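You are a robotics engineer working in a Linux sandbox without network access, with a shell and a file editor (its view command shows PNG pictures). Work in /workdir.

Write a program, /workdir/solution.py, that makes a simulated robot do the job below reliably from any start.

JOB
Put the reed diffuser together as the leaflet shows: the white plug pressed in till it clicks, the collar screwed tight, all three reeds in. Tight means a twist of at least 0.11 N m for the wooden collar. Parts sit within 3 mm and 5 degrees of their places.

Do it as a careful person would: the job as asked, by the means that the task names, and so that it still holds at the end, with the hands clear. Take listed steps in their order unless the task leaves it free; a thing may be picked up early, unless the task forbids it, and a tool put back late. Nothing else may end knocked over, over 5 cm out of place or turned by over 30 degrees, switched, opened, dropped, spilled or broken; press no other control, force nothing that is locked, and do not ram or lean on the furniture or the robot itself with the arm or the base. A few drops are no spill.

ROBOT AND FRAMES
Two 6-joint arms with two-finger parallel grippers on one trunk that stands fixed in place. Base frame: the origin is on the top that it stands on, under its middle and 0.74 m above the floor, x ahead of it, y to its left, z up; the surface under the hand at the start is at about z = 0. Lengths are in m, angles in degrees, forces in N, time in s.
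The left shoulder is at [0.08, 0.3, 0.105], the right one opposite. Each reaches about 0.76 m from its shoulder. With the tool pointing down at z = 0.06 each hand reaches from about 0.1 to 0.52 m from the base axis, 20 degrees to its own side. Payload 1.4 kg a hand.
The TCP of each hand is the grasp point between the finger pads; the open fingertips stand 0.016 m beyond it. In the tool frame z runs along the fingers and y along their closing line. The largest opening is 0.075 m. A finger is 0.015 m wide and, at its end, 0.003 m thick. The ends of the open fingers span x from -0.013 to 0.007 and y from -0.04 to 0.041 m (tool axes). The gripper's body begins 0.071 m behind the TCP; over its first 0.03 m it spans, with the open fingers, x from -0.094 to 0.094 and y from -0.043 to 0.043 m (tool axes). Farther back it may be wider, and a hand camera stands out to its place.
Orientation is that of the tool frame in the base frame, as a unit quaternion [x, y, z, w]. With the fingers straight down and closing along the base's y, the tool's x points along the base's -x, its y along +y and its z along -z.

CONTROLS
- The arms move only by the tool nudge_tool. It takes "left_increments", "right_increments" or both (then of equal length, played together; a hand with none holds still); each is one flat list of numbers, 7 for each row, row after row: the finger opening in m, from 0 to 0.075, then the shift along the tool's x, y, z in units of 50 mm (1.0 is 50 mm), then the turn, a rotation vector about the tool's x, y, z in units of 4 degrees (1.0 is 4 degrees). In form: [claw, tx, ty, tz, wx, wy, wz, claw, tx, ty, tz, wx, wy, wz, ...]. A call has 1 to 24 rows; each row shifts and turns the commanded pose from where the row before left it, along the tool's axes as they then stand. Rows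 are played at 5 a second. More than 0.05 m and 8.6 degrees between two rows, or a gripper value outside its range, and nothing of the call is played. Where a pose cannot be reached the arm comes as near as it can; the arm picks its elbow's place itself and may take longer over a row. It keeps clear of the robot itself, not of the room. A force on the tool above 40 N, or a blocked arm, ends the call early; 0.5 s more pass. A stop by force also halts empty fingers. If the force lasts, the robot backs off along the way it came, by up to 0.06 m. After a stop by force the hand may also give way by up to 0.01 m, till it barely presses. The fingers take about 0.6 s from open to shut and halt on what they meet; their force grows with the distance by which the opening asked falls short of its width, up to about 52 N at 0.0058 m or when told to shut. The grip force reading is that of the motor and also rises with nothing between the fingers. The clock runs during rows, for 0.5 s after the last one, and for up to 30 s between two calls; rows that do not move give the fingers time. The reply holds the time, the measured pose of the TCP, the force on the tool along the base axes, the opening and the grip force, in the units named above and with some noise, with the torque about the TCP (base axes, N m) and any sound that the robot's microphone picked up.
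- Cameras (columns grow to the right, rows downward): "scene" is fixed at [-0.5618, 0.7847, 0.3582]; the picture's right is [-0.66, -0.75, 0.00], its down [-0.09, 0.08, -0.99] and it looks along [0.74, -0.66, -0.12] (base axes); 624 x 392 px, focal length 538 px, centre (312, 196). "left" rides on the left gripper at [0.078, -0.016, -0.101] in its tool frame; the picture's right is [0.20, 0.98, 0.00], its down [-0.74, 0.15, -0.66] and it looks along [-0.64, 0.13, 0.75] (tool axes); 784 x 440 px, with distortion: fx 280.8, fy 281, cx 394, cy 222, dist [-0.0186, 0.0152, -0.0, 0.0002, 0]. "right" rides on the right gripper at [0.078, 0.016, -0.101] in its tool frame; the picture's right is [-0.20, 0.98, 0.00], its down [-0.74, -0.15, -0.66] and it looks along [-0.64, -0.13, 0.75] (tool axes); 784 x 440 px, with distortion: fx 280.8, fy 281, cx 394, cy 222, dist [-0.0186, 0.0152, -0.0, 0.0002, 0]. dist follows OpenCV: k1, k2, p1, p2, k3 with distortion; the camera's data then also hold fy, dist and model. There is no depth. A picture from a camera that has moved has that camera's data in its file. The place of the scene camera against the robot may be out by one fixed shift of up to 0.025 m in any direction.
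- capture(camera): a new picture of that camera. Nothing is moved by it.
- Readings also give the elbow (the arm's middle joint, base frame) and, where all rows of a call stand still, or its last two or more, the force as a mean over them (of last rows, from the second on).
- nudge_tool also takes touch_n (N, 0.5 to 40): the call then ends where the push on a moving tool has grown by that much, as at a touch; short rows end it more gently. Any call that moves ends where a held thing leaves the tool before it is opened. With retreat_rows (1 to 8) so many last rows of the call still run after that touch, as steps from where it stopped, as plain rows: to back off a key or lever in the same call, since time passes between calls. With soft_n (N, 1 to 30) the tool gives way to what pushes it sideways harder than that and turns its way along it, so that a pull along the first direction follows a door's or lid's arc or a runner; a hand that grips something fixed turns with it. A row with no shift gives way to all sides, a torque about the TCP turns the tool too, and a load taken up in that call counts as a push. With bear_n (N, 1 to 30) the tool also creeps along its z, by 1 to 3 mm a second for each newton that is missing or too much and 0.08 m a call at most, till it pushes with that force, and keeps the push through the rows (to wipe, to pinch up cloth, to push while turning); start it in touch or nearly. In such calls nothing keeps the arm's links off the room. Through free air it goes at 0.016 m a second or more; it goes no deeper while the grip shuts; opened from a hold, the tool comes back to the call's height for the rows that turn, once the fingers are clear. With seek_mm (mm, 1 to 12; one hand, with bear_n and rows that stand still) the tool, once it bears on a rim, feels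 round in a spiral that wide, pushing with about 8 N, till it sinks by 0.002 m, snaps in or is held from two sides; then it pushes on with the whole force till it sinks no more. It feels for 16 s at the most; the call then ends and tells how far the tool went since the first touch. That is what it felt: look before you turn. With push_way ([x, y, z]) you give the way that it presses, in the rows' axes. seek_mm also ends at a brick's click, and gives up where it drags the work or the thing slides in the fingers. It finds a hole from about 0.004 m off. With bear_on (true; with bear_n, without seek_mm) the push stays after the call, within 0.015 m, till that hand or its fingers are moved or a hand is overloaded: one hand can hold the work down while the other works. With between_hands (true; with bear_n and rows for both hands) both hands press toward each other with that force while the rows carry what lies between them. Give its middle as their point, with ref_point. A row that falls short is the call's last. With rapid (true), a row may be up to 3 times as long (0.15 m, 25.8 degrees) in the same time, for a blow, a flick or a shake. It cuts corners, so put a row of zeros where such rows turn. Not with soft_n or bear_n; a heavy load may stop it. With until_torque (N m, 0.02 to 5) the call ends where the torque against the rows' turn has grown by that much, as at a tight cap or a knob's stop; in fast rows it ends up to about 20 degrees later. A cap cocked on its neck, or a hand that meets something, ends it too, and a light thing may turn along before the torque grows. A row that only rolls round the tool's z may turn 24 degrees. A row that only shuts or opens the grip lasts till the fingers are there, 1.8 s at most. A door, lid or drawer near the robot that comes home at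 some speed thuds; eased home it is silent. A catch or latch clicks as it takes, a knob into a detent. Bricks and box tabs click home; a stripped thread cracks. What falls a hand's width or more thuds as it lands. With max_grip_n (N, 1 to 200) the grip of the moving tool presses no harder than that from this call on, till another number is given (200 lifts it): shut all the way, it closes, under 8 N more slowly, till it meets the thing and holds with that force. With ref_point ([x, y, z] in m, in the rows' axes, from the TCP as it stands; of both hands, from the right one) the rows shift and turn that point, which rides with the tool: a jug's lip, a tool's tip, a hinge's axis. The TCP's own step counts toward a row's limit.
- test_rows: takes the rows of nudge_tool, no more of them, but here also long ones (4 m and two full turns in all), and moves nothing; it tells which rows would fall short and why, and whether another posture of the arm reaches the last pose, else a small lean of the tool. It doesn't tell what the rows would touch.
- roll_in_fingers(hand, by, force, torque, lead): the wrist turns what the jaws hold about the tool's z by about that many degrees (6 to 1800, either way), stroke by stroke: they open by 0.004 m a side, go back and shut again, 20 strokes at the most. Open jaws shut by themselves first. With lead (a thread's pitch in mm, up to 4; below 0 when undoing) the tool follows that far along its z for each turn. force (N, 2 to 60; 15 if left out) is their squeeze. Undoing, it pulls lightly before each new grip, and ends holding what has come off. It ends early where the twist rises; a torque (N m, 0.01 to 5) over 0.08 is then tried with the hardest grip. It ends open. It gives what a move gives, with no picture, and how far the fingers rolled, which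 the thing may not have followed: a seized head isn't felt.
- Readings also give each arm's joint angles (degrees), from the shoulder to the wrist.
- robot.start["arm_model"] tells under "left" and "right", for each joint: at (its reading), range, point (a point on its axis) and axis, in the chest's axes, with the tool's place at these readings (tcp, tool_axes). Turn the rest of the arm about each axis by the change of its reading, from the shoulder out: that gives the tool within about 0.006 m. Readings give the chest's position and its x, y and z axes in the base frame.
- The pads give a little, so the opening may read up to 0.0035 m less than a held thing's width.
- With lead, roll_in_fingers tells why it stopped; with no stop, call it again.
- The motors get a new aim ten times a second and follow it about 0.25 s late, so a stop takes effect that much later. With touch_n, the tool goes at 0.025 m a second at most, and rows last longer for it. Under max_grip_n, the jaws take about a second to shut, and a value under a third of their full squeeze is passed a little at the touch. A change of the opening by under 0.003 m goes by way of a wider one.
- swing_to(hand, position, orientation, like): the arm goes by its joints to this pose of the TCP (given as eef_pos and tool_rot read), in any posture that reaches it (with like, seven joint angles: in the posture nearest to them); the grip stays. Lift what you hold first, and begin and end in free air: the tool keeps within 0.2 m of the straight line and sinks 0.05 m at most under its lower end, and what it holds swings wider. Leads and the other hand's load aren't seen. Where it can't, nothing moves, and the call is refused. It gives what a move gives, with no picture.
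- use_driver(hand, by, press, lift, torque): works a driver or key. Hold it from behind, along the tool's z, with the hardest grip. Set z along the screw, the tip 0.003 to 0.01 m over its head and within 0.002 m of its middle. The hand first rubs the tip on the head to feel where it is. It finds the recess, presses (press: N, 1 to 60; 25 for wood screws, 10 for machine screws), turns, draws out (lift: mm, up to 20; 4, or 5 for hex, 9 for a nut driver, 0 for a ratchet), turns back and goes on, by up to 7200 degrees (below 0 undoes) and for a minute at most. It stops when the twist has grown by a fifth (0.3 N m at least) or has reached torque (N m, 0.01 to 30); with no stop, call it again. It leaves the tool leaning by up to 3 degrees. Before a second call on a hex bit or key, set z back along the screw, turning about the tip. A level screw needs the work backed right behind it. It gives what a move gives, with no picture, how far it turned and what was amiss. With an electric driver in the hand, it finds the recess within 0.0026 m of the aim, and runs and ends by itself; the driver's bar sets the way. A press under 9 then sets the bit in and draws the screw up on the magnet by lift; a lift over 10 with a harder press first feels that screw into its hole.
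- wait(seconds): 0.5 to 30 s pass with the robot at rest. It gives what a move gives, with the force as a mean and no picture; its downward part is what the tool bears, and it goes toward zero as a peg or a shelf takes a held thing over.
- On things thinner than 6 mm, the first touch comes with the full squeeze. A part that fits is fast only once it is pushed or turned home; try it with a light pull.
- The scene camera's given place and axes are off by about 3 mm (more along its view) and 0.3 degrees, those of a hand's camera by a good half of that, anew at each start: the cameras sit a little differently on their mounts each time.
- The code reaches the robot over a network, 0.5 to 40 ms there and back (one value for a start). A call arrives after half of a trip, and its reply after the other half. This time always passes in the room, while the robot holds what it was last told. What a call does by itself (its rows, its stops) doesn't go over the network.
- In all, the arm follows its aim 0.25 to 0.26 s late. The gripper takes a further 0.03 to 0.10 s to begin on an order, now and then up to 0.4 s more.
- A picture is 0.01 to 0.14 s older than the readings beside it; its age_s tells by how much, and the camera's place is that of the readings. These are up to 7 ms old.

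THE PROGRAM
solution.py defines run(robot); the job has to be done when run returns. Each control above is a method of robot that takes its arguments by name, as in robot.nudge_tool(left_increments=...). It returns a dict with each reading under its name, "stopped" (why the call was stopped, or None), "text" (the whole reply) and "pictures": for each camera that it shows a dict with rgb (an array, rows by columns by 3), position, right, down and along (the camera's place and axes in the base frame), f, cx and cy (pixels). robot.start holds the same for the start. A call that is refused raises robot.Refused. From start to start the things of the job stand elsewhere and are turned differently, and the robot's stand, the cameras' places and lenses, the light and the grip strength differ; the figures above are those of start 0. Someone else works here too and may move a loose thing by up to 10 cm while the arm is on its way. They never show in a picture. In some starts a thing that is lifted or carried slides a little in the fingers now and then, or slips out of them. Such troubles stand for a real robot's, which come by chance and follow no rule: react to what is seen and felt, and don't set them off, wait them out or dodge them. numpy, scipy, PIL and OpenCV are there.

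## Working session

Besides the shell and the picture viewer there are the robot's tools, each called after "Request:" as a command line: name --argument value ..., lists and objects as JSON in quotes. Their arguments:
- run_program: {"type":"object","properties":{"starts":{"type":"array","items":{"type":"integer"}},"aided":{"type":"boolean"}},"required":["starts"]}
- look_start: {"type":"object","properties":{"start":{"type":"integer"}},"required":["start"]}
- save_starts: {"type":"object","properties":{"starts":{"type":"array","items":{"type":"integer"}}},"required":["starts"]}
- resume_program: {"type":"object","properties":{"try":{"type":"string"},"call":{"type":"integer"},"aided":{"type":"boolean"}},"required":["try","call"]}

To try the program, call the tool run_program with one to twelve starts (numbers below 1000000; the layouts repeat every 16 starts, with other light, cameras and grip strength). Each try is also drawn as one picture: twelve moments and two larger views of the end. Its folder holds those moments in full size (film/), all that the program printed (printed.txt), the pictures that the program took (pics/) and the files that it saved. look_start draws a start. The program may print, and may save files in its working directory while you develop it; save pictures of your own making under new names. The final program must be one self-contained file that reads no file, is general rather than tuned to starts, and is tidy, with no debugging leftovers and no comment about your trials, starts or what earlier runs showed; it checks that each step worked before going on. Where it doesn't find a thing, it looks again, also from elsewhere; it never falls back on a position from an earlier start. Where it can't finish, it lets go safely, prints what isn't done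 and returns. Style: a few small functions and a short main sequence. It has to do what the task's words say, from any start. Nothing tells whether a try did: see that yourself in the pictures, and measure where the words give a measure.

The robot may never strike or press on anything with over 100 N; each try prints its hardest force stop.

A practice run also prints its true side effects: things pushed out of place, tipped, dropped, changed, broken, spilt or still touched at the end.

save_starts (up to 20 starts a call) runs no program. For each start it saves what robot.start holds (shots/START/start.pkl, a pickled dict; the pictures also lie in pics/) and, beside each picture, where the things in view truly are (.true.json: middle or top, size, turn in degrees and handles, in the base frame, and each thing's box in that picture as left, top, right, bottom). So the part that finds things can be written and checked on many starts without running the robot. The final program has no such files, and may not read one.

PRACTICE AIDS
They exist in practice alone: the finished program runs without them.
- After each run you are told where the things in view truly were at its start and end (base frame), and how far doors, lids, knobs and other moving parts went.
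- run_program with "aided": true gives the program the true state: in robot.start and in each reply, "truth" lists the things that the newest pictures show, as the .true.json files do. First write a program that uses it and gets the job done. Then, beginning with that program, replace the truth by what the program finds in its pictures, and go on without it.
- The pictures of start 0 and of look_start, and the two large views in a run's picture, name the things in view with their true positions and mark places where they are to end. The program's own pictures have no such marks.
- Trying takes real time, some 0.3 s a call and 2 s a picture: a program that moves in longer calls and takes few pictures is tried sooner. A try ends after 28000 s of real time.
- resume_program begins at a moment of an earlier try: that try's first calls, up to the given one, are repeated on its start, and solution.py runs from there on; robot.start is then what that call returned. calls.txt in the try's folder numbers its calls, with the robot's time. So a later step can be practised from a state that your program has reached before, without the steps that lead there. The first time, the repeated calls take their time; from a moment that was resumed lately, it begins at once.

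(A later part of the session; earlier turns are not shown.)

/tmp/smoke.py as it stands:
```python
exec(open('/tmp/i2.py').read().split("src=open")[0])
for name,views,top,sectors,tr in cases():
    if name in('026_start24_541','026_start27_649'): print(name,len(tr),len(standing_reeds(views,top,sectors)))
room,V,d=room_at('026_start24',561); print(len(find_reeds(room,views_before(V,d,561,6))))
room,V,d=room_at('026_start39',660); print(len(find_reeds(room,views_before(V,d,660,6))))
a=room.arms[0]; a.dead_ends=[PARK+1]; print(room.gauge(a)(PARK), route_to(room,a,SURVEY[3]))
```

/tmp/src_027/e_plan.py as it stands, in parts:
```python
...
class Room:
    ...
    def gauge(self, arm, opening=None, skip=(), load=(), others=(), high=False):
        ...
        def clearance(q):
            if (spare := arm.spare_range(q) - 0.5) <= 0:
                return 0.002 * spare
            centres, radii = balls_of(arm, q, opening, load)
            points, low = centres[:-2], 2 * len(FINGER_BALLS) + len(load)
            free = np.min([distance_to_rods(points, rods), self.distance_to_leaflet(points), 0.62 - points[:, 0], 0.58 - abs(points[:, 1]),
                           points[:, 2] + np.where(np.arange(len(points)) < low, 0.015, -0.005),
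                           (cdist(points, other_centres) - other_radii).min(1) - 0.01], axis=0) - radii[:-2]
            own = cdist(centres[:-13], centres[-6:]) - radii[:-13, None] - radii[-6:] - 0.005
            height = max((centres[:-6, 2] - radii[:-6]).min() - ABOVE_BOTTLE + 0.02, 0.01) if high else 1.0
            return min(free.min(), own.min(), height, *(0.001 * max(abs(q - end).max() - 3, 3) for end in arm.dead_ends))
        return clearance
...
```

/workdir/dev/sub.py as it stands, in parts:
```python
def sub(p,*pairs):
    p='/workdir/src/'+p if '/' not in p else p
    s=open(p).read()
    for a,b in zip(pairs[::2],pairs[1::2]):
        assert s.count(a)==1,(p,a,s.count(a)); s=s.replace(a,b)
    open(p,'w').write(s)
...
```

```bash
cd /workdir && cat src/b_arm.py
```

```text
# ---------------------------------------------------------------- the arms

UPPER_ARM, FOREARM, CRANK, WRIST = 0.264, 0.2525, 13.82, 0.074
WRIST_TO_TCP = np.array([0.0441, 0.0, 0.1666])
JOINT_LOW = np.array([-148.0, -88.0, 2.0, -88.0, 2.0, -118.0])
JOINT_HIGH = np.array([173.0, 118.0, 175.0, 88.0, 178.0, 118.0])
LINK_MASSES = (1.47, 0.98, 0.47, 0.4, 0.6)
JOINT_STIFFNESS = np.array([5.0, 5.0, 6.0, 0.55, 0.27, 0.25])  # N m per degree
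OPEN, FINGERTIP = 0.075, 0.016
TOUCH = 4.5  # N; the joints' friction reads as less

# What the readings leave out, per arm: joint offsets (degrees), the sag of joints 2 to 5 (degrees per N m),
# the shift (m) and turn (degrees) of the camera on its mount, and the shift and lean of the arm's foot.
ERROR_MEAN = np.array([0.0] * 6 + [0.05, 0.04, 0.4, 0.85] + [0.0] * 11)
ERROR_SPREAD = np.array([3.0] * 6 + [0.015, 0.015, 0.12, 0.2] + [0.0018] * 3 + [0.15] * 3 + [0.003] * 3 + [0.8] * 2)


class Arm:
    """One arm's geometry. Joint angles and poses are true ones unless they are called 'read'."""

    def __init__(self, robot, side):
        self.robot, self.side, self.sign = robot, side, 1 if side == "right" else -1
        self.read_foot = shift([0.06, -0.3 * self.sign, 0.105])
        self.reply, self.opening, self.heard = robot.start, OPEN, ""
        self.held = self.hold = None  # the thing in the fingers, and its pose in the tool frame
        self.dead_ends = []  # joint angles from which it could not go on
        self.home = np.delete(robot.start["arm_model"][side]["at"], 2)
        self.aim = self.tool(self.home, read=True)
        self.set_error(ERROR_MEAN)
        self.mount = np.linalg.inv(self.aim) @ camera_pose(robot.start["pictures"][side])
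        self.first_view = View(self, robot.start["pictures"][side])

    def set_error(self, error):
        """The foot is put so that the TCP is read nearly right in the arm's first posture."""
        self.error, self.foot = error, self.read_foot @ shift(error[16:19], [*error[19:], 0])
        drift = self.tool(self.home + self.deviation(self.home)) - self.tool(self.home, read=True)
        self.foot[:3, 3] += error[16:19] - drift[:3, 3]
        self.lens_shift, self.lens_turn = shift(error[10:13]), shift(0, error[13:16])

    def links(self, q, read=False):
        """The poses of shoulder, elbow, wrist pitch, wrist centre and TCP."""
        shoulder = (self.read_foot if read else self.foot) @ turn("z", self.sign * q[0]) @ shift([0.02, 0, 0]) @ turn("y", q[1])
        elbow = shoulder @ shift(UP * UPPER_ARM) @ turn("y", q[2] - CRANK)
        pitch = elbow @ shift(UP * FOREARM) @ turn("y", q[3] + CRANK)
        wrist = pitch @ shift(UP * WRIST) @ turn("x", self.sign * (q[4] - 90))
        return shoulder, elbow, pitch, wrist, wrist @ turn("z", self.sign * q[5]) @ shift(WRIST_TO_TCP)

    def tool(self, q, read=False):
        return self.links(q, read)[-1]

    def solve(self, pose, read=False):
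        """The joint angles of a tool pose, whatever their ranges; NaN where it is too far."""
        pose = np.linalg.inv(self.read_foot if read else self.foot) @ pose
        wrist = carry(pose, -WRIST_TO_TCP)
        yaw = np.degrees(np.arctan2(wrist[1], wrist[0]))
        rest = turn("z", -yaw) @ pose
        pitch = np.degrees(np.arctan2(rest[0, 2], rest[2, 2])) % 360
        sway = -np.degrees(np.arcsin(np.clip(rest[1, 2], -1, 1)))
        rest = turn("x", -sway) @ turn("y", -pitch) @ rest
        out = np.hypot(*wrist[:2]) - 0.02 - WRIST * np.sin(np.radians(pitch))
        up = wrist[2] - WRIST * np.cos(np.radians(pitch))
        bend = (out ** 2 + up ** 2 - UPPER_ARM ** 2 - FOREARM ** 2) / (2 * UPPER_ARM * FOREARM)
        if abs(bend) > 0.98:
            return np.full(6, np.nan)
        shoulder = np.degrees(np.arctan2(out, up) - np.arctan2(FOREARM * np.sqrt(1 - bend ** 2), UPPER_ARM + FOREARM * bend))
        elbow = np.degrees(np.arccos(bend)) + CRANK
        roll = np.degrees(np.arctan2(rest[1, 0], rest[0, 0]))
        return np.array([self.sign * yaw, shoulder, elbow, pitch - shoulder - elbow, 90 + self.sign * sway, self.sign * roll])

    def weight_torques(self, q):
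        """The torque of the arm's weight on joints 2 to 5."""
        links = self.links(q)
        at = [link[:3, 3] for link in links[:4]]
        centres = [(a + b) / 2 for a, b in zip(at, at[1:])] + [carry(links[3], UP * d) for d in (0.01, 0.08)]
        axes = [links[0][:3, 1]] * 3 + [self.sign * links[3][:3, 0]]
        levers = [np.array(LINK_MASSES[j:]) @ (centres[j:] - at[j]) for j in range(4)]
        return np.array([9.81 * (axis[1] * lever[0] - axis[0] * lever[1]) for axis, lever in zip(axes, levers)])

    def deviation(self, q):
        """True joint angles less read ones."""
        return self.error[:6] + np.r_[0, self.error[6:10] * self.weight_torques(q), 0]

    def read_pose(self):
        reply = self.reply
        return shift(reply[self.side + "_eef_pos"], Rotation.from_quat(reply[self.side + "_tool_rot"]).as_rotvec(degrees=True))

    def joints(self, read_pose=None):
        read = self.solve(self.read_pose() if read_pose is None else read_pose, read=True)
        return read + self.deviation(read)

    def pose(self):
        return self.tool(self.joints())

    def aimed_pose(self):
        return self.tool(self.joints(self.aim))

    def width(self):
        return self.reply[self.side + "_gripper_width"]

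    def lens(self):
        """The camera's pose in the tool frame."""
        return self.lens_shift @ self.mount @ self.lens_turn

    def eye(self, tool):
        return (tool @ self.lens())[:3, 3]

    def spare_range(self, q):
        """Degrees left till the first joint is at its end, or the wrist too near the forearm or the arm's upright axis."""
        if np.isnan(q[0]):
            return -np.inf
        read = q - self.error[:6] - np.r_[0, self.error[6:10] * [6.0, 4.5, 0.3, 0.0], 0]
        wrist_fold = q[3] + 0.2 * max(abs(q[4] - 90) - 20, 0)
        wrist_out = np.sin(np.radians(np.cumsum(q[1:4]) - [0, CRANK, 0])) @ [UPPER_ARM, FOREARM, WRIST]
        return min((read - JOINT_LOW).min(), (JOINT_HIGH - read).min(), 90 - wrist_fold, (wrist_out - 0.03) / 0.004)

    def rows(self, path):
        """The rows of nudge_tool that lead through these joint angles."""
        rows = []
        for q in path:
            aim = self.tool(q - self.deviation(q), read=True)
            step = np.linalg.inv(self.aim) @ aim
            rows.append([self.opening, *step[:3, 3] / 0.05, *rotation_of(step) / 4])
            self.aim = aim
        return rows

    def play(self, path, still=0, **options):
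        """Moves through these joint angles and then stands for some rows. Any stop on the way is a setback."""
        if not all(self.spare_range(q) > -1 for q in path):
            raise Setback(f"the {self.side} arm cannot reach that far")
        rows = self.rows(path) + [[self.opening] + [0] * 6] * still
        for first in range(0, len(rows), 24):
            try:
                self.note(self.robot.nudge_tool(**{self.side + "_increments": np.ravel(rows[first:first + 24]).tolist()}, **options))
                short = self.reply.get(self.side + " hand out of reach, approached as far as the arm can")
                stop = self.reply["stopped"] or short
                self.dead_ends += [self.joints()] if short else []
            except self.robot.Refused as refusal:
                stop = refusal
            if stop:
                self.relax()
                raise Setback(f"the {self.side} arm was stopped: {stop}")

    def note(self, reply):
        self.reply = reply
        self.heard += str(reply.get("heard") or "")

    def rest(self):
        self.note(self.robot.wait(seconds=0.5))

    def relax(self):
        """Takes the pose where the tool now is as the one it was told. It must not be pressing on anything."""
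        self.aim = self.read_pose()

    def move(self, *poses, step=0.02, **options):
        """Moves the tool in straight lines."""
        legs = zip((self.aimed_pose(), *poses), poses)
        self.play([self.solve(pose) for start, end in legs for pose in line_between(start, end, step)], **options)

    def settle(self, pose, step=0.012, tolerance=0.001):
        """Moves to a pose in free air and makes up for what the joints' friction leaves over."""
        for attempt in range(3):
            self.relax()
            self.move(pose, step=0.0005 if attempt else step, still=1)
            if not tolerance < np.linalg.norm(pose[:3, 3] - self.pose()[:3, 3]) < 0.008:
                return

    def lower(self, pose, depth):
        """Goes straight down from a pose in short legs, making up for its drift. Tells whether it got there without a touch."""
        self.relax()
        lead = 0.0
        for sunk in np.linspace(0, depth, int(depth / 0.003) + 1):
            q = self.solve(shift(-UP * sunk) @ pose)
            self.play(np.linspace(self.joints(self.aim), q + lead, 4)[1:], still=3)
            if self.wrench()[2] > TOUCH:
                return False
            lead = lead + 0.6 * (q - self.joints())
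        return True

    def swing(self, *stations, **options):
        """Moves joint by joint through these stations."""
        path = [self.joints(self.aim)]
        for station in stations:
            for count in itertools.count(1):
                leg = np.linspace(path[-1], station, count + 1)
                steps = [np.linalg.inv(self.tool(a)) @ self.tool(b) for a, b in zip(leg, leg[1:])]
                if all(np.linalg.norm(s[:3, 3]) < 0.035 and np.linalg.norm(rotation_of(s)) < 8 for s in steps):
                    break
            path.extend(leg[1:])
        self.play(path[1:], **options)

    def follow(self, route):
        self.relax()
        self.swing(*route)

    def bear_down(self, force, rows):
        """Creeps straight down till the tool pushes with this force."""
        self.play([], still=rows, bear_n=force, push_way=(-self.pose()[2, :3]).tolist())

    def set_fingers(self, opening, **options):
        self.opening = opening
        self.play([], still=3, **options)

    def wrench(self):
        """The force and the torque on the tool after rows that stood still."""
        force = self.reply.get(self.side + "_mean force", self.reply[self.side + "_contact_force"])
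        return np.r_[force, self.reply[self.side + "_moment"]]

    def yielding(self, q, wrench):
        """By how much the soft joints give under a wrench on the tool."""
        tool = self.tool(q)
        moved = [self.tool(q + step) for step in np.eye(6) * 0.01]
        levers = [np.r_[pose[:3, 3] - tool[:3, 3], np.radians(rotation_of(pose @ np.linalg.inv(tool)))] for pose in moved]
        return np.array(levers) / np.radians(0.01) @ wrench / JOINT_STIFFNESS

    def would_see(self, tool, points):
        """Whether all these points would be in the picture, beside the open fingers."""
        return self.first_view.shows(carry(self.first_view.tool @ np.linalg.inv(tool), points)).all()

    def look(self):
        self.rest()
        return View(self, self.robot.capture(camera=self.side)["pictures"][self.side])
```

```bash
cd /workdir && cat src/j_hand.py src/m_main.py
```

```text
# ---------------------------------------------------------------- taking, lining up and letting go

CARRY_GRIP, FULL_GRIP = 45, 200
HOVER, ASIDE = 0.014, 0.03  # how far over the bottle's head and beside it a reed's foot comes in


def is_between_fingers(arm, shape):
    return -0.0036 < arm.width() - 2 * shape.radius < 0.002 and arm.width() > 0.001


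def check_held(arm):
    if not is_between_fingers(arm, arm.held.shape):
        raise Setback(f"the {arm.held.name} has slipped out")


def sight(arm, thing):
    """Sets the thing's place right by a picture of the hand's own camera. Its height is taken as known, unless the view grazes it."""
    view = arm.look()
    grazing = abs(unit(thing.pose[:3, 3] - view.origin)[2]) < 0.3
    pose, quality = best_fit([view], thing.shape, [thing.pose], (0.008, 0.008, 0.004 * grazing), 0.5 if tilt_of(thing.pose) < 5 else 2)
    if quality < 0.4:
        raise Setback(f"the {thing.name} is not seen where it was")
    thing.pose = pose


def reach_for(room, arm, thing, tool):
    """Brings the open fingers round a thing, looking at it on the way."""
    grip = np.linalg.inv(thing.pose) @ tool
    arm.set_fingers(opening_for(thing.shape))
    travel(room, arm, arm.solve(backed_off(tool)))
    for back in (0.04, 0.0):
        sight(arm, thing)
        arm.settle(thing.pose @ grip @ shift(-UP * back), tolerance=0.001 + back)


def grip(arm, thing, force):
    """Shuts the fingers on a thing. Returns its pose in the tool frame, as the pads centre and square it."""
    sight(arm, thing)
    if thing.shape is REED and tilt_of(thing.pose) > 80:
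        sink(arm, 3, arm.pose()[2, 3] - 0.004, rows=3)
    arm.set_fingers(0.0, max_grip_n=force)
    if not is_between_fingers(arm, thing.shape):
        raise Setback(f"the fingers missed the {thing.name}")
    hold = np.linalg.inv(arm.pose()) @ thing.pose
    lean = np.degrees(np.arctan2(hold[0, 2], hold[2, 2]))
    return shift(carry(hold, -UP * thing.shape.depth) * [1, 0, 1]) @ turn("y", lean) @ shift(UP * thing.shape.depth)


def pick_up(room, arm, thing, tool):
    reach_for(room, arm, thing, tool)
    arm.hold, arm.held = grip(arm, thing, CARRY_GRIP), thing
    rise(room, arm)
    check_held(arm)


def fetch(room, thing, use):
    """Takes a thing with a grip that suits its use and returns the arm. If there is no such grip, or if the thing
    has given much trouble, it is first laid down anew."""
    thing.tries += 1
    if arm := room.holder(thing):
        if thing.tries % 4 and use(arm, arm.hold) > 0:
            return arm
        set_down(room, arm)
    if thing.tries > 1:
        search(room, thing, thorough=thing.tries > 2)
    arm, tool = choose_pick(room, thing, use)
    if arm:
        pick_up(room, arm, thing, tool)
        return arm
    arm, tool = choose_pick(room, thing, lambda arm, hold: laying_merit(room, arm, thing.shape, hold), least_lean=-30)
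    if arm is None:
        raise Stuck(f"there is no grip for the {thing.name}")
    pick_up(room, arm, thing, tool)
    set_down(room, arm)
    raise Setback(f"the {thing.name} had to be laid down for a new grip")


def set_down(room, arm):
    """Lays what the hand holds onto a bare spot of the table."""
    shape = arm.held.shape
    tool = choose_laying(room, arm, shape, arm.hold)
    if tool is None:
        raise Stuck(f"there is no room to lay the {arm.held.name} down")
    above, high = way_out(tool, shape, arm.hold)
    travel(room, arm, arm.solve(high))
    arm.move(above, shift(UP * 0.012) @ tool, step=0.012)
    sink(arm, 3, tool[2, 3] - 0.015)
    let_go(arm)
    rise(room, arm)


def let_go(arm, gap=0.016):
    if arm.held:
        arm.held.pose = arm.pose() @ arm.hold
    arm.held = None
    arm.set_fingers(min(arm.width() + gap, OPEN))


def way_back(room, arm):
    """The poses that take the hand away from the work. A part leaves the bottle the way it came."""
    tool = arm.aimed_pose()
    if not arm.held:
        return [backed_off(tool)]
    shape, part = arm.held.shape, tool @ arm.hold
    foot = carry(part, -UP * shape.height) - room.head().pose[:3, 3]
    if np.linalg.norm(foot * LEVEL) < 0.025 and foot[2] > -0.08:
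        lifted = shift(UP * max(HOVER - foot[2], 0)) @ tool
        return [lifted, shift(unit(foot * LEVEL) * ASIDE * (shape is REED)) @ lifted]
    return way_out(tool, shape, arm.hold) if shape.corners(part)[:, 2].min() < RIM_TOP else []


def rise(room, arm):
    """Draws the hand back from the work, as far as it can."""
    stops = way_back(room, arm)
    path = [arm.solve(pose) for start, end in zip([arm.aimed_pose(), *stops], stops) for pose in line_between(start, end, 0.012)]
    arm.play(list(itertools.takewhile(lambda q: arm.spare_range(q) > 1, path)))


def sink(arm, force, lowest, rows=8):
    """Lowers the tool till it bears with this force or the TCP is at its lowest."""
    heights = [arm.pose()[2, 3]]
    while len(heights) < 12 and heights[-1] > lowest and (len(heights) < 3 or heights[-2] - heights[-1] > 0.0005):
        arm.bear_down(force, rows)
        arm.relax()
        heights.append(arm.pose()[2, 3])


def measure_hold(room, arm, postures):
    """Measures the held part against the bottle's head, with the own camera and that of the other hand."""
    shape, hand = arm.held.shape, gripper_blocks(arm.pose(), arm.width())
    views = [view.without(*hand) for view in look_from(room, room.other(arm), postures)] + [arm.look()]
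    check_held(arm)
    expected = arm.pose() @ arm.hold
    views = [view.without(*fitted_reeds(room)) for view in align_on_head(room, views, [shape.corners(expected)])]
    if not from_two_sides([view.origin for view in shape.seen_in(views, expected)], shape.middle(expected)):
        raise Setback(f"the {arm.held.name} is hidden")
    pivot = shift(-UP * shape.depth)
    for leans, reach in (([0], 0.003), ([-24, -16, -8, -4, 0, 4, 8, 16, 24], 0.008)):
        guesses = [expected @ pivot @ turn("y", lean) @ np.linalg.inv(pivot) for lean in leans]
        pose, quality = best_fit(views, shape, guesses, (reach,) * 3, (0.5, 2))
        if quality > SEEN[shape] + 0.13 * (len(leans) == 1):
            arm.hold = np.linalg.inv(arm.pose()) @ pose
            return
    raise Setback(f"the {arm.held.name} is not seen in the fingers")


def tool_over(room, arm, spin, offset):
    """The tool pose that holds its part upright with the top at this offset from the bottle's head."""
    return shift(room.head().pose[:3, 3] + offset) @ turn("z", spin) @ np.linalg.inv(arm.hold)


def take_stance(room, arm, offsets):
    """Brings the held part to the first of these offsets, with the hand turned so that the other one can watch.
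    Returns the spin and the postures to watch from."""
    shape, top, watcher = arm.held.shape, room.head().pose[:3, 3], room.other(arm)
    eases = stances(room, arm, shape, arm.hold, top + offsets)
    for attempt in range(4):
        spin = easiest_spin(eases)
        if spin is None:
            break
        eases[abs((SPINS - spin + 180) % 360 - 180) < 30] = 0
        tools = [tool_over(room, arm, spin, offset) for offset in offsets]
        later = [arm.solve(tool) for tool in (*tools, backed_off(tools[-1]))]
        travel(room, arm, later[0])
        heights = (0.03, -0.02, 0.12 - 0.015 * attempt) if shape is REED else (0.015, -0.005, 0.05)
        points = np.vstack([column(top, heights, 0.02), column(top + offsets[0] * LEVEL, heights[::2], 0.004)])
        postures = lookouts(room, watcher, viewpoints(room, watcher, points, (15, 55), others=later), 2)
        eyes = [watcher.eye(watcher.tool(q)) for q in postures]
        if (attempt > 1 or eases.max() <= 0) and arm.would_see(tools[0], top):
            eyes.append(arm.eye(tools[0]))
        if from_two_sides(eyes, top, 0.45):
            return spin, postures
    raise Setback(f"the {arm.held.name} cannot be watched over the bottle")


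def line_up(room, arm, offsets):
    """Brings the held part upright to the last but one of these offsets from the bottle's head, by way of the first.
    Returns the tool pose that has it exactly there."""
    shape = arm.held.shape
    spin, postures = take_stance(room, arm, offsets)
    for attempt in range(6):
        measure_hold(room, arm, postures)
        now, hover = arm.pose() @ arm.hold, tool_over(room, arm, spin, offsets[-2])
        miss = carry(hover @ arm.hold, -UP * shape.height) - carry(now, -UP * shape.height)
        if max(np.linalg.norm(miss * [1, 1, 0.3]) / 0.0015, tilt_of(now) / (1.0 if shape is REED else 3.0)) < 1 + 0.2 * attempt:
            return hover
        arm.settle(hover if np.linalg.norm(miss) < 0.008 or tilt_of(now) < 3 else tool_over(room, arm, spin, offsets[0]), step=0.008)
    raise Setback(f"the {arm.held.name} does not come to rest over the bottle")


# ---------------------------------------------------------------- the job

def is_parked(arm):
    return abs(arm.joints() - PARK).max() < 3


def park(room):
    for arm in sorted(room.arms, key=lambda arm: -arm.pose()[2, 3]):
        if not is_parked(arm):
            travel(room, arm, PARK)


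def back_off(room):
    """Takes the hands away from the work. What they still carry stays in them."""
    for arm in room.arms:
        arm.rest()
        if arm.opening == 0 and not (arm.held and is_between_fingers(arm, arm.held.shape)):
            lost = arm.held
            let_go(arm)
            if lost:
                lost.pose = shift(-UP * lost.shape.corners(lost.pose)[:, 2].min()) @ lost.pose
        if arm.opening < OPEN and not is_parked(arm):
            rise(room, arm)
    park(room)


def insist(room, step):
    """Does a step. After a setback it backs off, finds the bottle anew and tries again."""
    for attempt in range(ATTEMPTS):
        try:
            if attempt:
                back_off(room)
                search(room, room.bottle, thorough=attempt % 3 == 0)
            return step(room)
        except Setback as setback:
            print(f"Setback: {setback}.")
    raise Stuck("there were too many setbacks")


def give_up(room):
    """Lays down what the hands still hold and takes them away."""
    try:
        back_off(room)
        for arm in room.arms:
            if arm.held:
                set_down(room, arm)
        park(room)
    except (Stuck, Setback) as trouble:
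        print(f"The hands cannot be cleared, as {trouble}.")


def run(robot):
    room, steps = Room(robot), [set_plug_in, press_plug_home, set_collar_on, screw_collar_tight, put_reeds_in]
    try:
        get_bearings(room)
        while steps:
            insist(room, steps[0])
            steps.pop(0)
        print("The diffuser is put together.")
    except (Stuck, Setback) as trouble:
        give_up(room)
        print(f"Not done, as {trouble}: {', '.join(step.__name__.replace('_', ' ') for step in steps)}.")
```

```bash
cd /workdir && cat src/k_steps.py
```

```text
# ---------------------------------------------------------------- the steps of the leaflet

ATTEMPTS = 12
GAP = 0.024  # how far over the bottle's head a part is lined up
TIGHT, SCREW_PUSH = 0.13, 25.0
TURN_STEP, MOST_TURN = 15.0, 1800.0


def bring(room, thing, offsets):
    """Fetches a thing and lines it up over the bottle. Returns the arm and the tool pose to go down from."""
    places = room.head().pose[:3, 3] + offsets
    arm = fetch(room, thing, lambda arm, hold: stances(room, arm, thing.shape, hold, places).max())
    return arm, line_up(room, arm, offsets)


def leave(room, arm):
    rise(room, arm)
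    park(room)


def set_on(room, thing, top):
    """Sets a part onto the bottle's head, where its top is to come to rest at about this height."""
    offsets = np.outer([thing.shape.height + GAP, top - room.head().pose[2, 3]], UP)
    arm, hover = bring(room, thing, offsets)
    seat = hover[2, 3] - (offsets[0] - offsets[1])[2]
    arm.lower(hover, GAP + 0.002)
    sink(arm, 6, seat - 0.006)
    check_held(arm)
    if abs(arm.pose()[2, 3] - seat) > 0.006:
        raise Setback(f"the {thing.name} did not come to rest in its place")
    let_go(arm)
    thing.fitted = True
    room.note_head(room.bottle.pose)
    leave(room, arm)


def set_plug_in(room):
    if not room.plug.fitted:
        set_on(room, room.plug, PLUG_TOP)


def press_plug_home(room):
    """Presses on the plug's rim with both fingertips till it clicks."""
    if room.has_clicked():
        return
    arm, first, length = choose_stroke(room)
    reach_for(room, arm, room.plug, shift(room.plug.pose[:3, 3] + UP * 0.014) @ turn("z", -length / 2) @ first)
    arm.set_fingers(0.021)
    lowest = arm.pose()[2, 3] - 0.018
    for force in (6, 14, 24, 32):
        if not room.has_clicked():
            sink(arm, force, lowest)
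    leave(room, arm)
    if not room.has_clicked():
        raise Setback("the plug did not click in")
    room.note_head(room.plug.pose)


def set_collar_on(room):
    if not room.collar.fitted:
        set_on(room, room.collar, COLLAR_TOP_LOOSE)


def stroke(room, arm, hold, degrees):
    """Turns the gripped collar clockwise step by step. The hand pushes straight down and evens out every other force
    and torque, so the bottle stands flat and its grip on the table bears the twist. Returns the twist at each step."""
    start, twists, turned_before = arm.pose(), [], room.turned
    axis = carry(start @ hold, -UP * COLLAR.depth)
    asked = np.r_[UP * 0.6 * SCREW_PUSH, 0, 0, 0]
    for angle in [0, 0, *np.linspace(0, degrees, int(np.ceil(degrees / TURN_STEP)) + 1)]:
        tool = spun(start, axis, -angle)
        q = arm.solve(tool)
        arm.swing(q - arm.yielding(q, asked), still=4)
        miss = np.r_[UP, np.cross(axis - tool[:3, 3], UP)] * SCREW_PUSH - arm.wrench()
        asked[:5] += 0.6 * miss[:5]
        twists += [-miss[5]] if angle else []
        room.turned = turned_before + angle
        if is_tight(twists):
            break
    arm.swing(arm.joints())
    return twists


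def is_tight(twists):
    return len(twists) >= 3 and min(twists[-3:]) > TIGHT


def screw_from_one_stance(room):
    """Makes strokes till the collar is tight or the bottle has wandered. Returns the twists."""
    collar, twists = room.collar, []
    arm, first, length = choose_stroke(room)
    reach_for(room, arm, collar, shift(collar.pose[:3, 3]) @ first)
    place = collar.pose[:3, 3]
    while True:
        hold = grip(arm, collar, FULL_GRIP)
        twists += stroke(room, arm, hold, length)
        let_go(arm, 0.022)
        room.note_head(arm.pose() @ hold)
        if is_tight(twists) or room.turned > MOST_TURN or np.linalg.norm((collar.pose[:3, 3] - place) * LEVEL) > 0.007:
            leave(room, arm)
            return twists
        arm.move(*(collar.pose @ turn("z", -back) @ first for back in np.arange(length - SPINS[1], -1, -SPINS[1])))
        arm.settle(collar.pose @ first)


def screw_collar_tight(room):
    """Screws the collar down till it is so tight that it takes the bottle along."""
    twists = screw_from_one_stance(room)
    while not is_tight(twists) and room.turned <= MOST_TURN:
        twists += screw_from_one_stance(room)
    if not is_tight(twists) or room.head_top() > COLLAR_TOP + 0.001:
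        raise Setback("the collar is not down and tight")


def put_in_reed(room, reed, sector):
    """Lowers a reed into a sector of the plug till the fingers are just over the other reeds, and lets it slide home."""
    feet = np.array([sector + unit(sector) * ASIDE + UP * HOVER, sector + UP * 0.007, sector - UP * 0.031])
    arm, hover = bring(room, reed, feet + UP * REED.height)
    if not arm.lower(hover, (feet[1] - feet[2])[2]):
        raise Setback("the reed stands on the plug")
    let_go(arm, 0.01)
    reed.fitted, reed.pose = True, shift((room.collar.pose[:3, 3] + sector) * LEVEL + UP * REED_TOP)
    leave(room, arm)


def put_reeds_in(room):
    while free := free_sectors(room):
        loose = [reed for reed in room.reeds if not reed.fitted]
        reed = min(loose, key=lambda reed: (not room.holder(reed), -reed.tries, np.linalg.norm(reed.middle() - room.bottle.middle())))
        if reed.tries >= ATTEMPTS:
            raise Stuck("a reed does not go in")
        put_in_reed(room, reed, free[0])
```

```bash
cd /workdir && python - <<'E'
exec(open('dev/sub.py').read())
sub('e_plan.py', "            return min(free.min(), own.min(), height, *(0.001 * max(abs(q - end).max() - 3, 3) for end in arm.dead_ends))",
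"            return min(free.min(), own.min(), height, *(0.0015 * (1 + abs(q - end).max()) for end in arm.dead_ends))")
E
./build.sh dev/z_dev.py && OMP_NUM_THREADS=1 python /tmp/smoke.py; grep -n "gauge(" src/*.py
```

```text
026_start24_541 3 3
026_start27_649 3 3
0
2
0.003 [array([ 55.,  -6.,  74.,  80.,  97., -93.])]
src/e_plan.py:96:    def gauge(self, arm, opening=None, skip=(), load=(), others=(), high=False):
src/e_plan.py:154:        clearance = room.gauge(arm, opening, load=load, high=high)
src/h_choose.py:54:    empty = room.gauge(arm, opening_for(shape), skip=[thing, room.bottle] if shape.middle(pose)[2] > 0.1 else [thing])
src/h_choose.py:56:    loaded = room.gauge(arm, 2 * shape.radius, skip=[thing], load=shape.balls(hold))
src/h_choose.py:72:    clearance = room.gauge(arm, opening or 2 * shape.radius + 0.016, skip=[room.bottle, room.plug, room.collar] if shape is not REED else ())
src/h_choose.py:118:    clearance = room.gauge(arm, 2 * shape.radius + 0.016, load=shape.balls(hold) if shape is REED else ())
src/h_choose.py:158:    clearance, other, found, best = room.gauge(arm, OPEN, others=others), room.other(arm), [], {}
```

```bash
cd /workdir && cat src/i_look.py src/h_choose.py
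```

```text
# ---------------------------------------------------------------- looking

SURVEY = np.array([[-15.0, -29, 99, 77, 80, -102], [-5, -10, 85, 81, 92, -108], [53, -25, 115, 74, 130, -108],
                   [55, -6, 74, 80, 97, -93], [57, -16, 92, 78, 74, -13], [34, -3, 83, 80, 58, 67],
                   [39, -1, 90, 76, 62, 99], [35, 15, 46, 78, 51, 101], [-24, -30, 102, 76, 71, 48]])
NOOKS = np.array([[0.2, 0.4, 0], [0.2, -0.4, 0], [0.1, 0, 0], [0.42, 0.2, 0], [0.42, -0.2, 0]])


class Stuck(Exception):
    """The job cannot be finished."""


def get_bearings(room):
    """Lifts the hands, looks the table over from above, calibrates the arms and finds everything."""
    views = [arm.first_view for arm in room.arms]
    for arm in room.arms:
        start = arm.pose()[:3, 3]
        arm.move(tool_pose(start + UP * 0.03, 0, 10), tool_pose(start * LEVEL + [-0.01, 0, 0.27], 0, 35), step=0.03)
        arm.swing(PARK)
    for arm in room.arms:
        for q in SURVEY:
            arm.swing(q)
            views.append(arm.look())
        arm.swing(PARK)
    calibrate(room.arms, views)
    room.leaflet, room.boards = find_leaflet(views), overlay(views, BOARD_HEIGHT, like_board) > 0.4
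    missed = [thing for thing in (room.plug, room.collar, room.bottle, room.reeds[0]) if not locate(room, thing, views)]
    for thing in missed:
        search(room, thing, views)


def look_from(room, arm, postures):
    """The views from those of these postures that the arm can get to."""
    views, postures = [], list(postures)
    arm.opening = OPEN
    while postures:
        postures.sort(key=lambda q: abs(q - arm.joints()).sum())
        if route := route_to(room, arm, postures.pop(0)):
            arm.follow(route)
            views.append(arm.look())
    return views


def look_with_free_hands(room, postures_for):
    views = []
    for arm in room.arms:
        if not arm.held:
            views += look_from(room, arm, postures_for(arm))
            travel(room, arm, PARK)
    return views


def look_around(room, point):
    count = 4 if any(arm.held for arm in room.arms) else 3
    return look_with_free_hands(room, lambda arm: lookouts(room, arm, viewpoints(room, arm, column(point, (0, 0), 0.05), (30, 80), 0.26), count))


def search(room, thing, views=(), thorough=False):
    """Looks for a thing near its last place, then over the whole table, near the things like it and into the
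    table's corners. A thorough search does not stop before it has seen the whole table."""
    alike = [other for other in room.things if other.shape is thing.shape and other is not thing and not other.fitted]
    last = [other.middle() * LEVEL + UP * 0.04 for other in (thing, *alike) if other.pose is not None]
    for place in (*last[:1], None, *last[1:], *NOOKS):
        views = [*views, *(look_with_free_hands(room, lambda arm: SURVEY) if place is None else look_around(room, place))]
        thorough = thorough and place is not None
        if not thorough and locate(room, thing, views):
            return
    raise Stuck(f"the {thing.name} cannot be found")


def locate(room, thing, views):
    """Notes where a thing is, if these views show it."""
    if thing is room.bottle:
        return locate_bottle(room, views)
    if thing.shape is REED:
        loose, found = [reed for reed in room.reeds if not reed.fitted], find_reeds(room, views)
        for reed, pose in zip(loose, found if len(found) >= len(loose) else ()):
            reed.pose = pose
            if tilt_of(pose) < 10:
                room.sockets.append((carry(pose, -UP * 0.185), carry(pose, -UP * 0.145), 0.009))
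        return len(found) >= len(loose)
    pose = find_part(room, views, thing.shape, (thing.shape.height * 0.75, 0.115))
    thing.pose = thing.pose if pose is None else pose
    return pose is not None


def locate_bottle(room, views):
    """The bottle is told by its head, or by the next part if that has fallen onto it."""
    head, riders = room.head(), [corners - room.collar.pose[:3, 3] for corners in fitted_reeds(room)]
    pose = find_part(room, views, head.shape, [head.shape.middle(shift(UP * room.head_top()))[2]], True, riders)
    if pose is None and head is not room.collar:
        shape = PLUG if head is room.bottle else COLLAR
        fallen = find_part(room, views, shape, [0.115])
        pose = None if fallen is None else shift(shape.middle(fallen))
    if pose is not None:
        room.note_head(pose)
    return pose is not None


def fitted_reeds(room):
    """The corners of what stands out of the bottle."""
    corners = [REED.corners(reed.pose) for reed in room.reeds if reed.fitted]
    return [points[points[:, 2] > PLUG_TOP - 0.012] for points in corners]


def from_two_sides(eyes, point, least=0.3):
    ways = [unit((eye - point) * LEVEL) for eye in eyes]
    return any(abs(np.cross(a, b)[2]) > least for a, b in itertools.combinations(ways, 2))


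def align_on_head(room, views, hidden=()):
    """Finds the bottle's head anew and turns each view till it shows the head exactly there."""
    head, aligned = room.head(), []
    clear = [view.without(*hidden, *fitted_reeds(room)) for view in views]
    pose, _ = best_fit(clear, head.shape, [head.pose], (0.008, 0.008, 0.0), 0.1)
    for view, part in zip(views, clear):
        seen, quality = best_fit([part], head.shape, [pose], (0.003, 0.003, 0.001), 0.1)
        if quality > SEEN[head.shape] and len(head.shape.outline(part, seen)[0]) >= 24:
            view = copy.copy(view)
            twist = np.degrees(np.cross(unit(pose[:3, 3] - view.origin), unit(seen[:3, 3] - view.origin)))
            view.pose = shift(view.origin, -twist) @ shift(-view.origin) @ view.pose
            aligned.append(view)
    if not from_two_sides([view.origin for view in aligned], pose[:3, 3]):
        raise Setback("the bottle is not seen where it was")
    room.note_head(pose)
    return aligned


def inspect(room):
    """Close views of the bottle's head from above and from several sides."""
    points, count = column(room.head().pose[:3, 3], (0.015, -0.02, 0.06), 0.02), 3 if any(arm.held for arm in room.arms) else 2
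    return align_on_head(room, look_with_free_hands(room, lambda arm: lookouts(room, arm, viewpoints(room, arm, points, (48, 72)), count)))


def rib_heading(room, views):
    """The heading of one of the plug's three ribs, which show light through the collar's hole."""
    pose = room.collar.pose
    points = (around(np.arange(0, 360, 2))[:, None] * np.arange(0.002, 0.0086, 0.0005)[:, None] - UP * (COLLAR_TOP - PLUG_TOP + 0.003)).reshape(-1, 3)
    total, count = 0.0, 0.01
    for view in views:
        shown = view.without(*fitted_reeds(room)).shows(carry(pose, points)) & ~COLLAR.hides(points, view.origin - pose[:3, 3])
        light = view.colours(view.project(carry(pose, points))).min(-1)
        total, count = total + shown * (light - (light * shown).sum() / (shown.sum() + 0.01)), count + shown
    light = total.reshape(3, 60, -1).sum((0, 2)) / np.reshape(count, (3, 60, -1)).sum((0, 2))
    ridge = sum(np.roll(light, step) for step in range(-3, 4)) / 7 - (np.roll(light, 12) + np.roll(light, -12)) / 2
    return 2.0 * ridge.argmax()


def reed_merit(view, top, others):
    """For each pixel, how much it speaks for a reed over the collar that is none of the others."""
    face = top + 0.016 * around(SPINS)
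    wood = np.median(view.colours(view.project(face[view.shows(face)]))[:, 0])
    unexplained = np.ones(view.free.shape, np.uint8)
    for pose in others:
        corners = carry(pose, column(0 * UP, (0, 0, -0.075), REED.radius + 0.0007))
        cv2.fillConvexPoly(unexplained, cv2.convexHull(np.int32(view.project(corners) * 16)), 0, shift=4)
    return np.where(view.tones.max(2) < 0.8 * wood, unexplained, np.float32(-4)) * view.free


def standing_reeds(views, top, sectors):
    """The poses of the reeds that stand in the plug, however they lean, by the numbers of their sectors."""
    steps = np.linspace(-0.27, 0.27, 25)
    slopes = np.array([[x, y, 1] for x, y in itertools.product(steps, steps) if np.hypot(x, y) < 0.275])
    feet = top - UP * 0.011 + np.vstack([0 * UP, 0.0012 * around(SPINS[::8]), 0.0024 * around(SPINS[::4])])
    lines = np.concatenate(feet[:, None, None] + slopes[:, None] * np.arange(0.013, 0.075, 0.004)[:, None])
    flanks = [np.outer([-0.0015, 0.0015], unit(np.cross(UP, top - view.origin))) for view in views]
    pixels = [[view.project(lines[:, :, None] + sector + flank) for view, flank in zip(views, flanks)] for sector in sectors]
    poses = {}
    for number in [0, 1, 2] * 3:
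        poses.pop(number, None)
        merits = np.mean([sample(reed_merit(view, top, poses.values()), probes) for view, probes in zip(views, pixels[number])], axis=(0, 2, 3))
        if merits.max() > 0.18:
            first, last = lines[merits.argmax()][[0, -1]] + sectors[number]
            poses[number] = stood_along(first + unit(last - first) * (REED_TOP - first[2]), last - first)
    return poses


def free_sectors(room):
    """Looks into the collar, notes the reeds in it and returns the level offsets of the sectors that have none."""
    views = inspect(room)
    sectors = SECTOR_RADIUS * around(rib_heading(room, views) + np.array([60, 180, 300]))
    poses = standing_reeds(views, room.collar.pose[:3, 3], sectors)
    room.reeds.sort(key=lambda reed: (bool(room.holder(reed)), not reed.fitted, np.linalg.norm((reed.middle() - room.bottle.middle()) * LEVEL)))
    for reed, pose in itertools.zip_longest(room.reeds, poses.values()):
        reed.fitted = pose is not None
        reed.pose = pose if reed.fitted else reed.pose
    return [sector for number, sector in enumerate(sectors) if number not in poses]


# ---------------------------------------------------------------- choosing grips, stances and viewpoints

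SPINS = np.arange(0, 360, 7.5)
EASY = 0.02


def ease(arm, clearance, tools):
    """How much room the arm has in the tightest of these poses, up to EASY; not above 0 if it cannot take one."""
    path, least = [], EASY
    for tool in tools:
        path.append(arm.solve(tool))
        least = min(least, (arm.spare_range(path[-1]) - 3) * 0.002)
        if least <= 0:
            return 0.0
    return min(least, *(clearance(q) - 0.005 for q in path))


def hold_for(shape, lean):
    """The part's pose in the tool frame when it is held with the fingers leaning by this much from its axis."""
    return np.linalg.inv(tool_pose(-UP * shape.depth, 0, lean) @ shift(UP * (shape.past - FINGERTIP)))


def opening_for(shape):
    return min(2 * shape.radius + 0.024, OPEN)


def safe_height(tool):
    """The height over which the tool comes and goes. With its camera on the upper side the wrist cannot get high."""
    return ABOVE_BOTTLE if tool[2, 0] < 0.05 else 0.0


def backed_off(tool):
    """The tool drawn back along its fingers."""
    return tool @ shift(-UP * max(0.05, (safe_height(tool) + 0.02 - tool[2, 3]) / max(-tool[2, 2], 0.5)))


def way_out(tool, shape, hold):
    """The poses that lift a held part out of where it sits and away."""
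    lowest = shape.corners(backed_off(tool) @ hold)[:, 2].min()
    return [shift(UP * 0.05) @ tool, shift(UP * max(0.0, safe_height(tool) - lowest)) @ backed_off(tool)]


def clear_of_floor(tool, floor):
    """The tool drawn back, if need be, till its fingertips are just over this height."""
    lowest = carry(tool, FINGER_CORNERS[:2])[:, 2].min()
    return tool @ shift(UP * max(floor + 0.001 - lowest, 0) / tool[2, 2])


def best_pick(room, arm, thing, pose, lean):
    """The ease and the tool pose of the easiest way to take a thing that lies so, with this lean."""
    shape, best = thing.shape, (0.0, None)
    empty = room.gauge(arm, opening_for(shape), skip=[thing, room.bottle] if shape.middle(pose)[2] > 0.1 else [thing])
    hold, floor = hold_for(shape, lean), shape.corners(pose)[:, 2].min()
    loaded = room.gauge(arm, 2 * shape.radius, skip=[thing], load=shape.balls(hold))
    for spin in SPINS:
        tool = pose @ turn("z", spin) @ np.linalg.inv(hold)
        if tool[2, 2] < -0.3 and abs(tool[2, 1]) < 0.35:
            tool = clear_of_floor(tool, floor)
            room_left = ease(arm, empty, [backed_off(tool), tool, tool @ shift(-UP * 0.03)])
            if room_left > 0:
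                first, last = way_out(tool, shape, hold)
                room_left = min(room_left, ease(arm, loaded, [first, *line_between(first, last, 0.03)]))
            merit = room_left and room_left - 0.004 * abs(tool[2, 1]) + 2e-5 * arm.spare_range(arm.solve(tool))
            best = max(best, (merit, tool), key=lambda pick: pick[0])
    return best


def stances(room, arm, shape, hold, places, opening=None):
    """For each of SPINS, the ease of holding a part upright with its top at each of these places and letting it go."""
    clearance = room.gauge(arm, opening or 2 * shape.radius + 0.016, skip=[room.bottle, room.plug, room.collar] if shape is not REED else ())
    eases = []
    for spin in SPINS:
        tools = [shift(place) @ turn("z", spin) @ np.linalg.inv(hold) for place in places]
        eases.append(ease(arm, clearance, [*tools, backed_off(tools[-1])]))
    return np.array(eases)


def easiest_spin(eases):
    """The spin in the middle of the easiest stretch, or None."""
    smooth = sum(np.roll(eases, step) for step in range(-3, 4)) / 7
    return SPINS[np.argmax(np.where(eases > 0, eases + smooth, -1))] if eases.max() > 0 else None


def longest_stroke(possible):
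    """The spin from which the longest clockwise turn can be made, and its length in degrees."""
    lengths = [len(list(itertools.takewhile(lambda k: possible[k], range(first, first - 21, -1)))) for first in range(len(SPINS))]
    return SPINS[np.argmax(lengths)], max(max(lengths) - 1, 0) * SPINS[1]


def choose_stroke(room):
    """The arm that can turn the bottle's head farthest, its first pose against the head and the length of that turn."""
    head, options = room.head(), []
    for arm, lean in itertools.product(room.arms, range(0, 61, 10)):
        hold = hold_for(head.shape, lean)
        eases = stances(room, arm, head.shape, hold, [head.pose[:3, 3]], opening_for(head.shape))
        for least, bonus in ((0.01, 100), (0.002, 0)):
            spin, length = longest_stroke(eases > least)
            merit = length and length + 100 - abs(lean - 10) * 1.5 + bonus * (length >= 60)
            options.append((merit, arm, turn("z", spin) @ np.linalg.inv(hold), length))
    merit, *best = max(options, key=lambda option: option[0])
    if not merit:
        raise Stuck(f"there is no room to work on the {head.name}")
    return best


def bare_spots(room):
    """Places on the table that are away from the boards and from all things, the nearest to the table's middle first."""
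    bare = cv2.dilate(room.boards.astype(np.uint8), np.ones((25, 25)))[::20, ::20] == 0
    places = GRID[::20, ::20][bare]
    places = places[open_table(room, places) & (distance_to_rods(places, room.rods()) > 0.05) & (room.distance_to_leaflet(places) > 0.08)]
    return places[np.argsort(np.linalg.norm(places - [0.28, 0, 0], axis=1))]


def choose_laying(room, arm, shape, hold):
    """A tool pose that lays a held part on a bare spot, upright if that can be done and else on its side; or None."""
    clearance = room.gauge(arm, 2 * shape.radius + 0.016, load=shape.balls(hold) if shape is REED else ())
    for tilt, spot in itertools.product((90, 70) if shape is REED else (0, -20, 30, 90, 110), bare_spots(room)[:25:3]):
        lying = turn("y", tilt) @ shift(UP * shape.depth)
        lying = shift(-UP * shape.corners(lying)[:, 2].min()) @ lying
        tools = [shift(spot + UP * 0.002) @ turn("z", spin) @ lying @ np.linalg.inv(hold) for spin in SPINS[::2]]
        eases = [tool[2, 2] < -0.3 and ease(arm, clearance, [way_out(tool, shape, hold)[1], tool, shift(UP * 0.05) @ tool]) for tool in tools]
        if max(eases) > 0.003:
            return tools[np.argmax(eases)]
    return None


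def laying_merit(room, arm, shape, hold):
    tool = choose_laying(room, arm, shape, hold)
    return 0.0 if tool is None else EASY if tilt_of(tool @ hold) < 45 else EASY / 10


def choose_pick(room, thing, use, least_lean=0):
    """The arm and the tool pose of the best grip on a thing, or None twice. Use rates a hold for what follows.
    A lying reed may be taken at either end; that end then counts as its top."""
    best, poses, tilt = (0.0, None, None, thing.pose), [thing.pose], tilt_of(thing.pose)
    if thing.shape is REED and tilt > 60:
        poses.append(thing.pose @ shift(-UP * REED.height) @ turn("x", 180))
    for arm, lean in itertools.product(room.arms, range(least_lean, 181, 10)):
        room_to_watch = min(np.linalg.norm((room.other(arm).foot[:3, 3] - room.bottle.middle()) * LEVEL) / 0.28, 1)
        liking = room_to_watch / (1 + abs(lean - 15) / 100)
        for pose in poses if tilt - 55 <= lean <= tilt + 72 and liking * EASY / 2 > best[0] else ():
            room_left, tool = best_pick(room, arm, thing, pose, lean)
            if room_left > 0 and (later := use(arm, hold_for(thing.shape, lean))) > 0:
                best = max(best, (liking / (1 / room_left + 1 / later), arm, tool, pose), key=lambda pick: pick[0])
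    _, arm, tool, thing.pose = best
    return arm, tool


def side_of(way):
    return round(np.degrees(np.arctan2(way[1], way[0])) / 15)


def viewpoints(room, arm, points, elevations, nearest=0.15, others=()):
    """Postures from which the arm's camera has these points in its picture and a free sight of the first:
    (merit, joint angles, direction to the camera). Blind guesses take turns with changes to the best of each side."""
    clearance, other, found, best = room.gauge(arm, OPEN, others=others), room.other(arm), [], {}
    centres, radii = balls_of(other, other.joints(), other.width())
    low, high = np.transpose([(-180, 180), (0, 85), (-110, 110), (-1.15, 1.15), (-0.55, 0.1), (nearest, 0.48)])
    for count, guess in enumerate(RANDOM.uniform(low, high, (60000, 6))):
        if best and count % 4 == 0 and len(found) < 100 * len(best):
            guess = list(best.values())[RANDOM.integers(len(best))][1] + RANDOM.normal(0, 0.04, 6) * (high - low)
        heading, lean, roll, right, down, distance = guess
        tool = tool_pose(0, heading, lean) @ turn("z", roll)
        lens = tool @ arm.lens()
        way = -lens[:3, :3] @ unit(np.array([right, down, 1]))
        tool[:3, 3] = points[0] + way * distance - lens[:3, 3]
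        if not (elevations[0] < np.degrees(np.arcsin(way[2])) < elevations[1] and tool[2, 3] > ABOVE_BOTTLE + 0.02 and distance > nearest):
            continue
        q, sight = arm.solve(tool), points[0] + way * np.arange(0.05, distance, 0.015)[:, None]
        if arm.spare_range(q) > 2 and arm.would_see(tool, points):
            free_sight = min((cdist(sight, centres) - radii).min(), room.distance_to_leaflet(sight).min(), distance_to_rods(sight, STAND).min())
            if free_sight > 0.005 and (free := clearance(q)) > 0.022:
                merit = min(free, 0.04) + min(free_sight, 0.03) - 0.25 * distance - abs(q - PARK).sum() * 4e-5
                found.append((merit, q, way))
                if merit > best.get(side_of(way), [-np.inf])[0]:
                    best[side_of(way)] = merit, guess
        if count > 8000 and len(best) > 8:
            break
    return found


def column(point, heights, radius):
    """Points round an upright column: its middle line at the first height, then its rims at the others."""
    return point + np.vstack([UP * heights[0], *(around(np.arange(0, 360, 60)) * radius + UP * z for z in heights[1:])])


def spread_out(found, count):
    """Of these viewpoints, some good ones that see from different sides."""
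    def merit_of(group):
        crossings = [min(abs(np.cross(unit(a[2] * LEVEL), unit(b[2] * LEVEL))[2]), 0.9) for a, b in itertools.combinations(group, 2)]
        return np.mean([merit for merit, _, _ in group]) + 0.1 * min(crossings, default=0)

    sides = {side_of(way): (merit, q, way) for merit, q, way in sorted(found, key=lambda v: v[0])}
    return [q for _, q, _ in max(itertools.combinations(sides.values(), min(count, len(sides))), key=merit_of)] if sides else []


def lookouts(room, arm, found, count):
    """Of these viewpoints, some good ones that see from different sides and that the arm can get to."""
    for _ in range(4):
        postures = spread_out(found, count)
        blocked = [q for q in postures if not route_to(room, arm, q)]
        found = [viewpoint for viewpoint in found if all(abs(viewpoint[1] - q).max() > 25 for q in blocked)]
        if not blocked:
            break
    return postures
```

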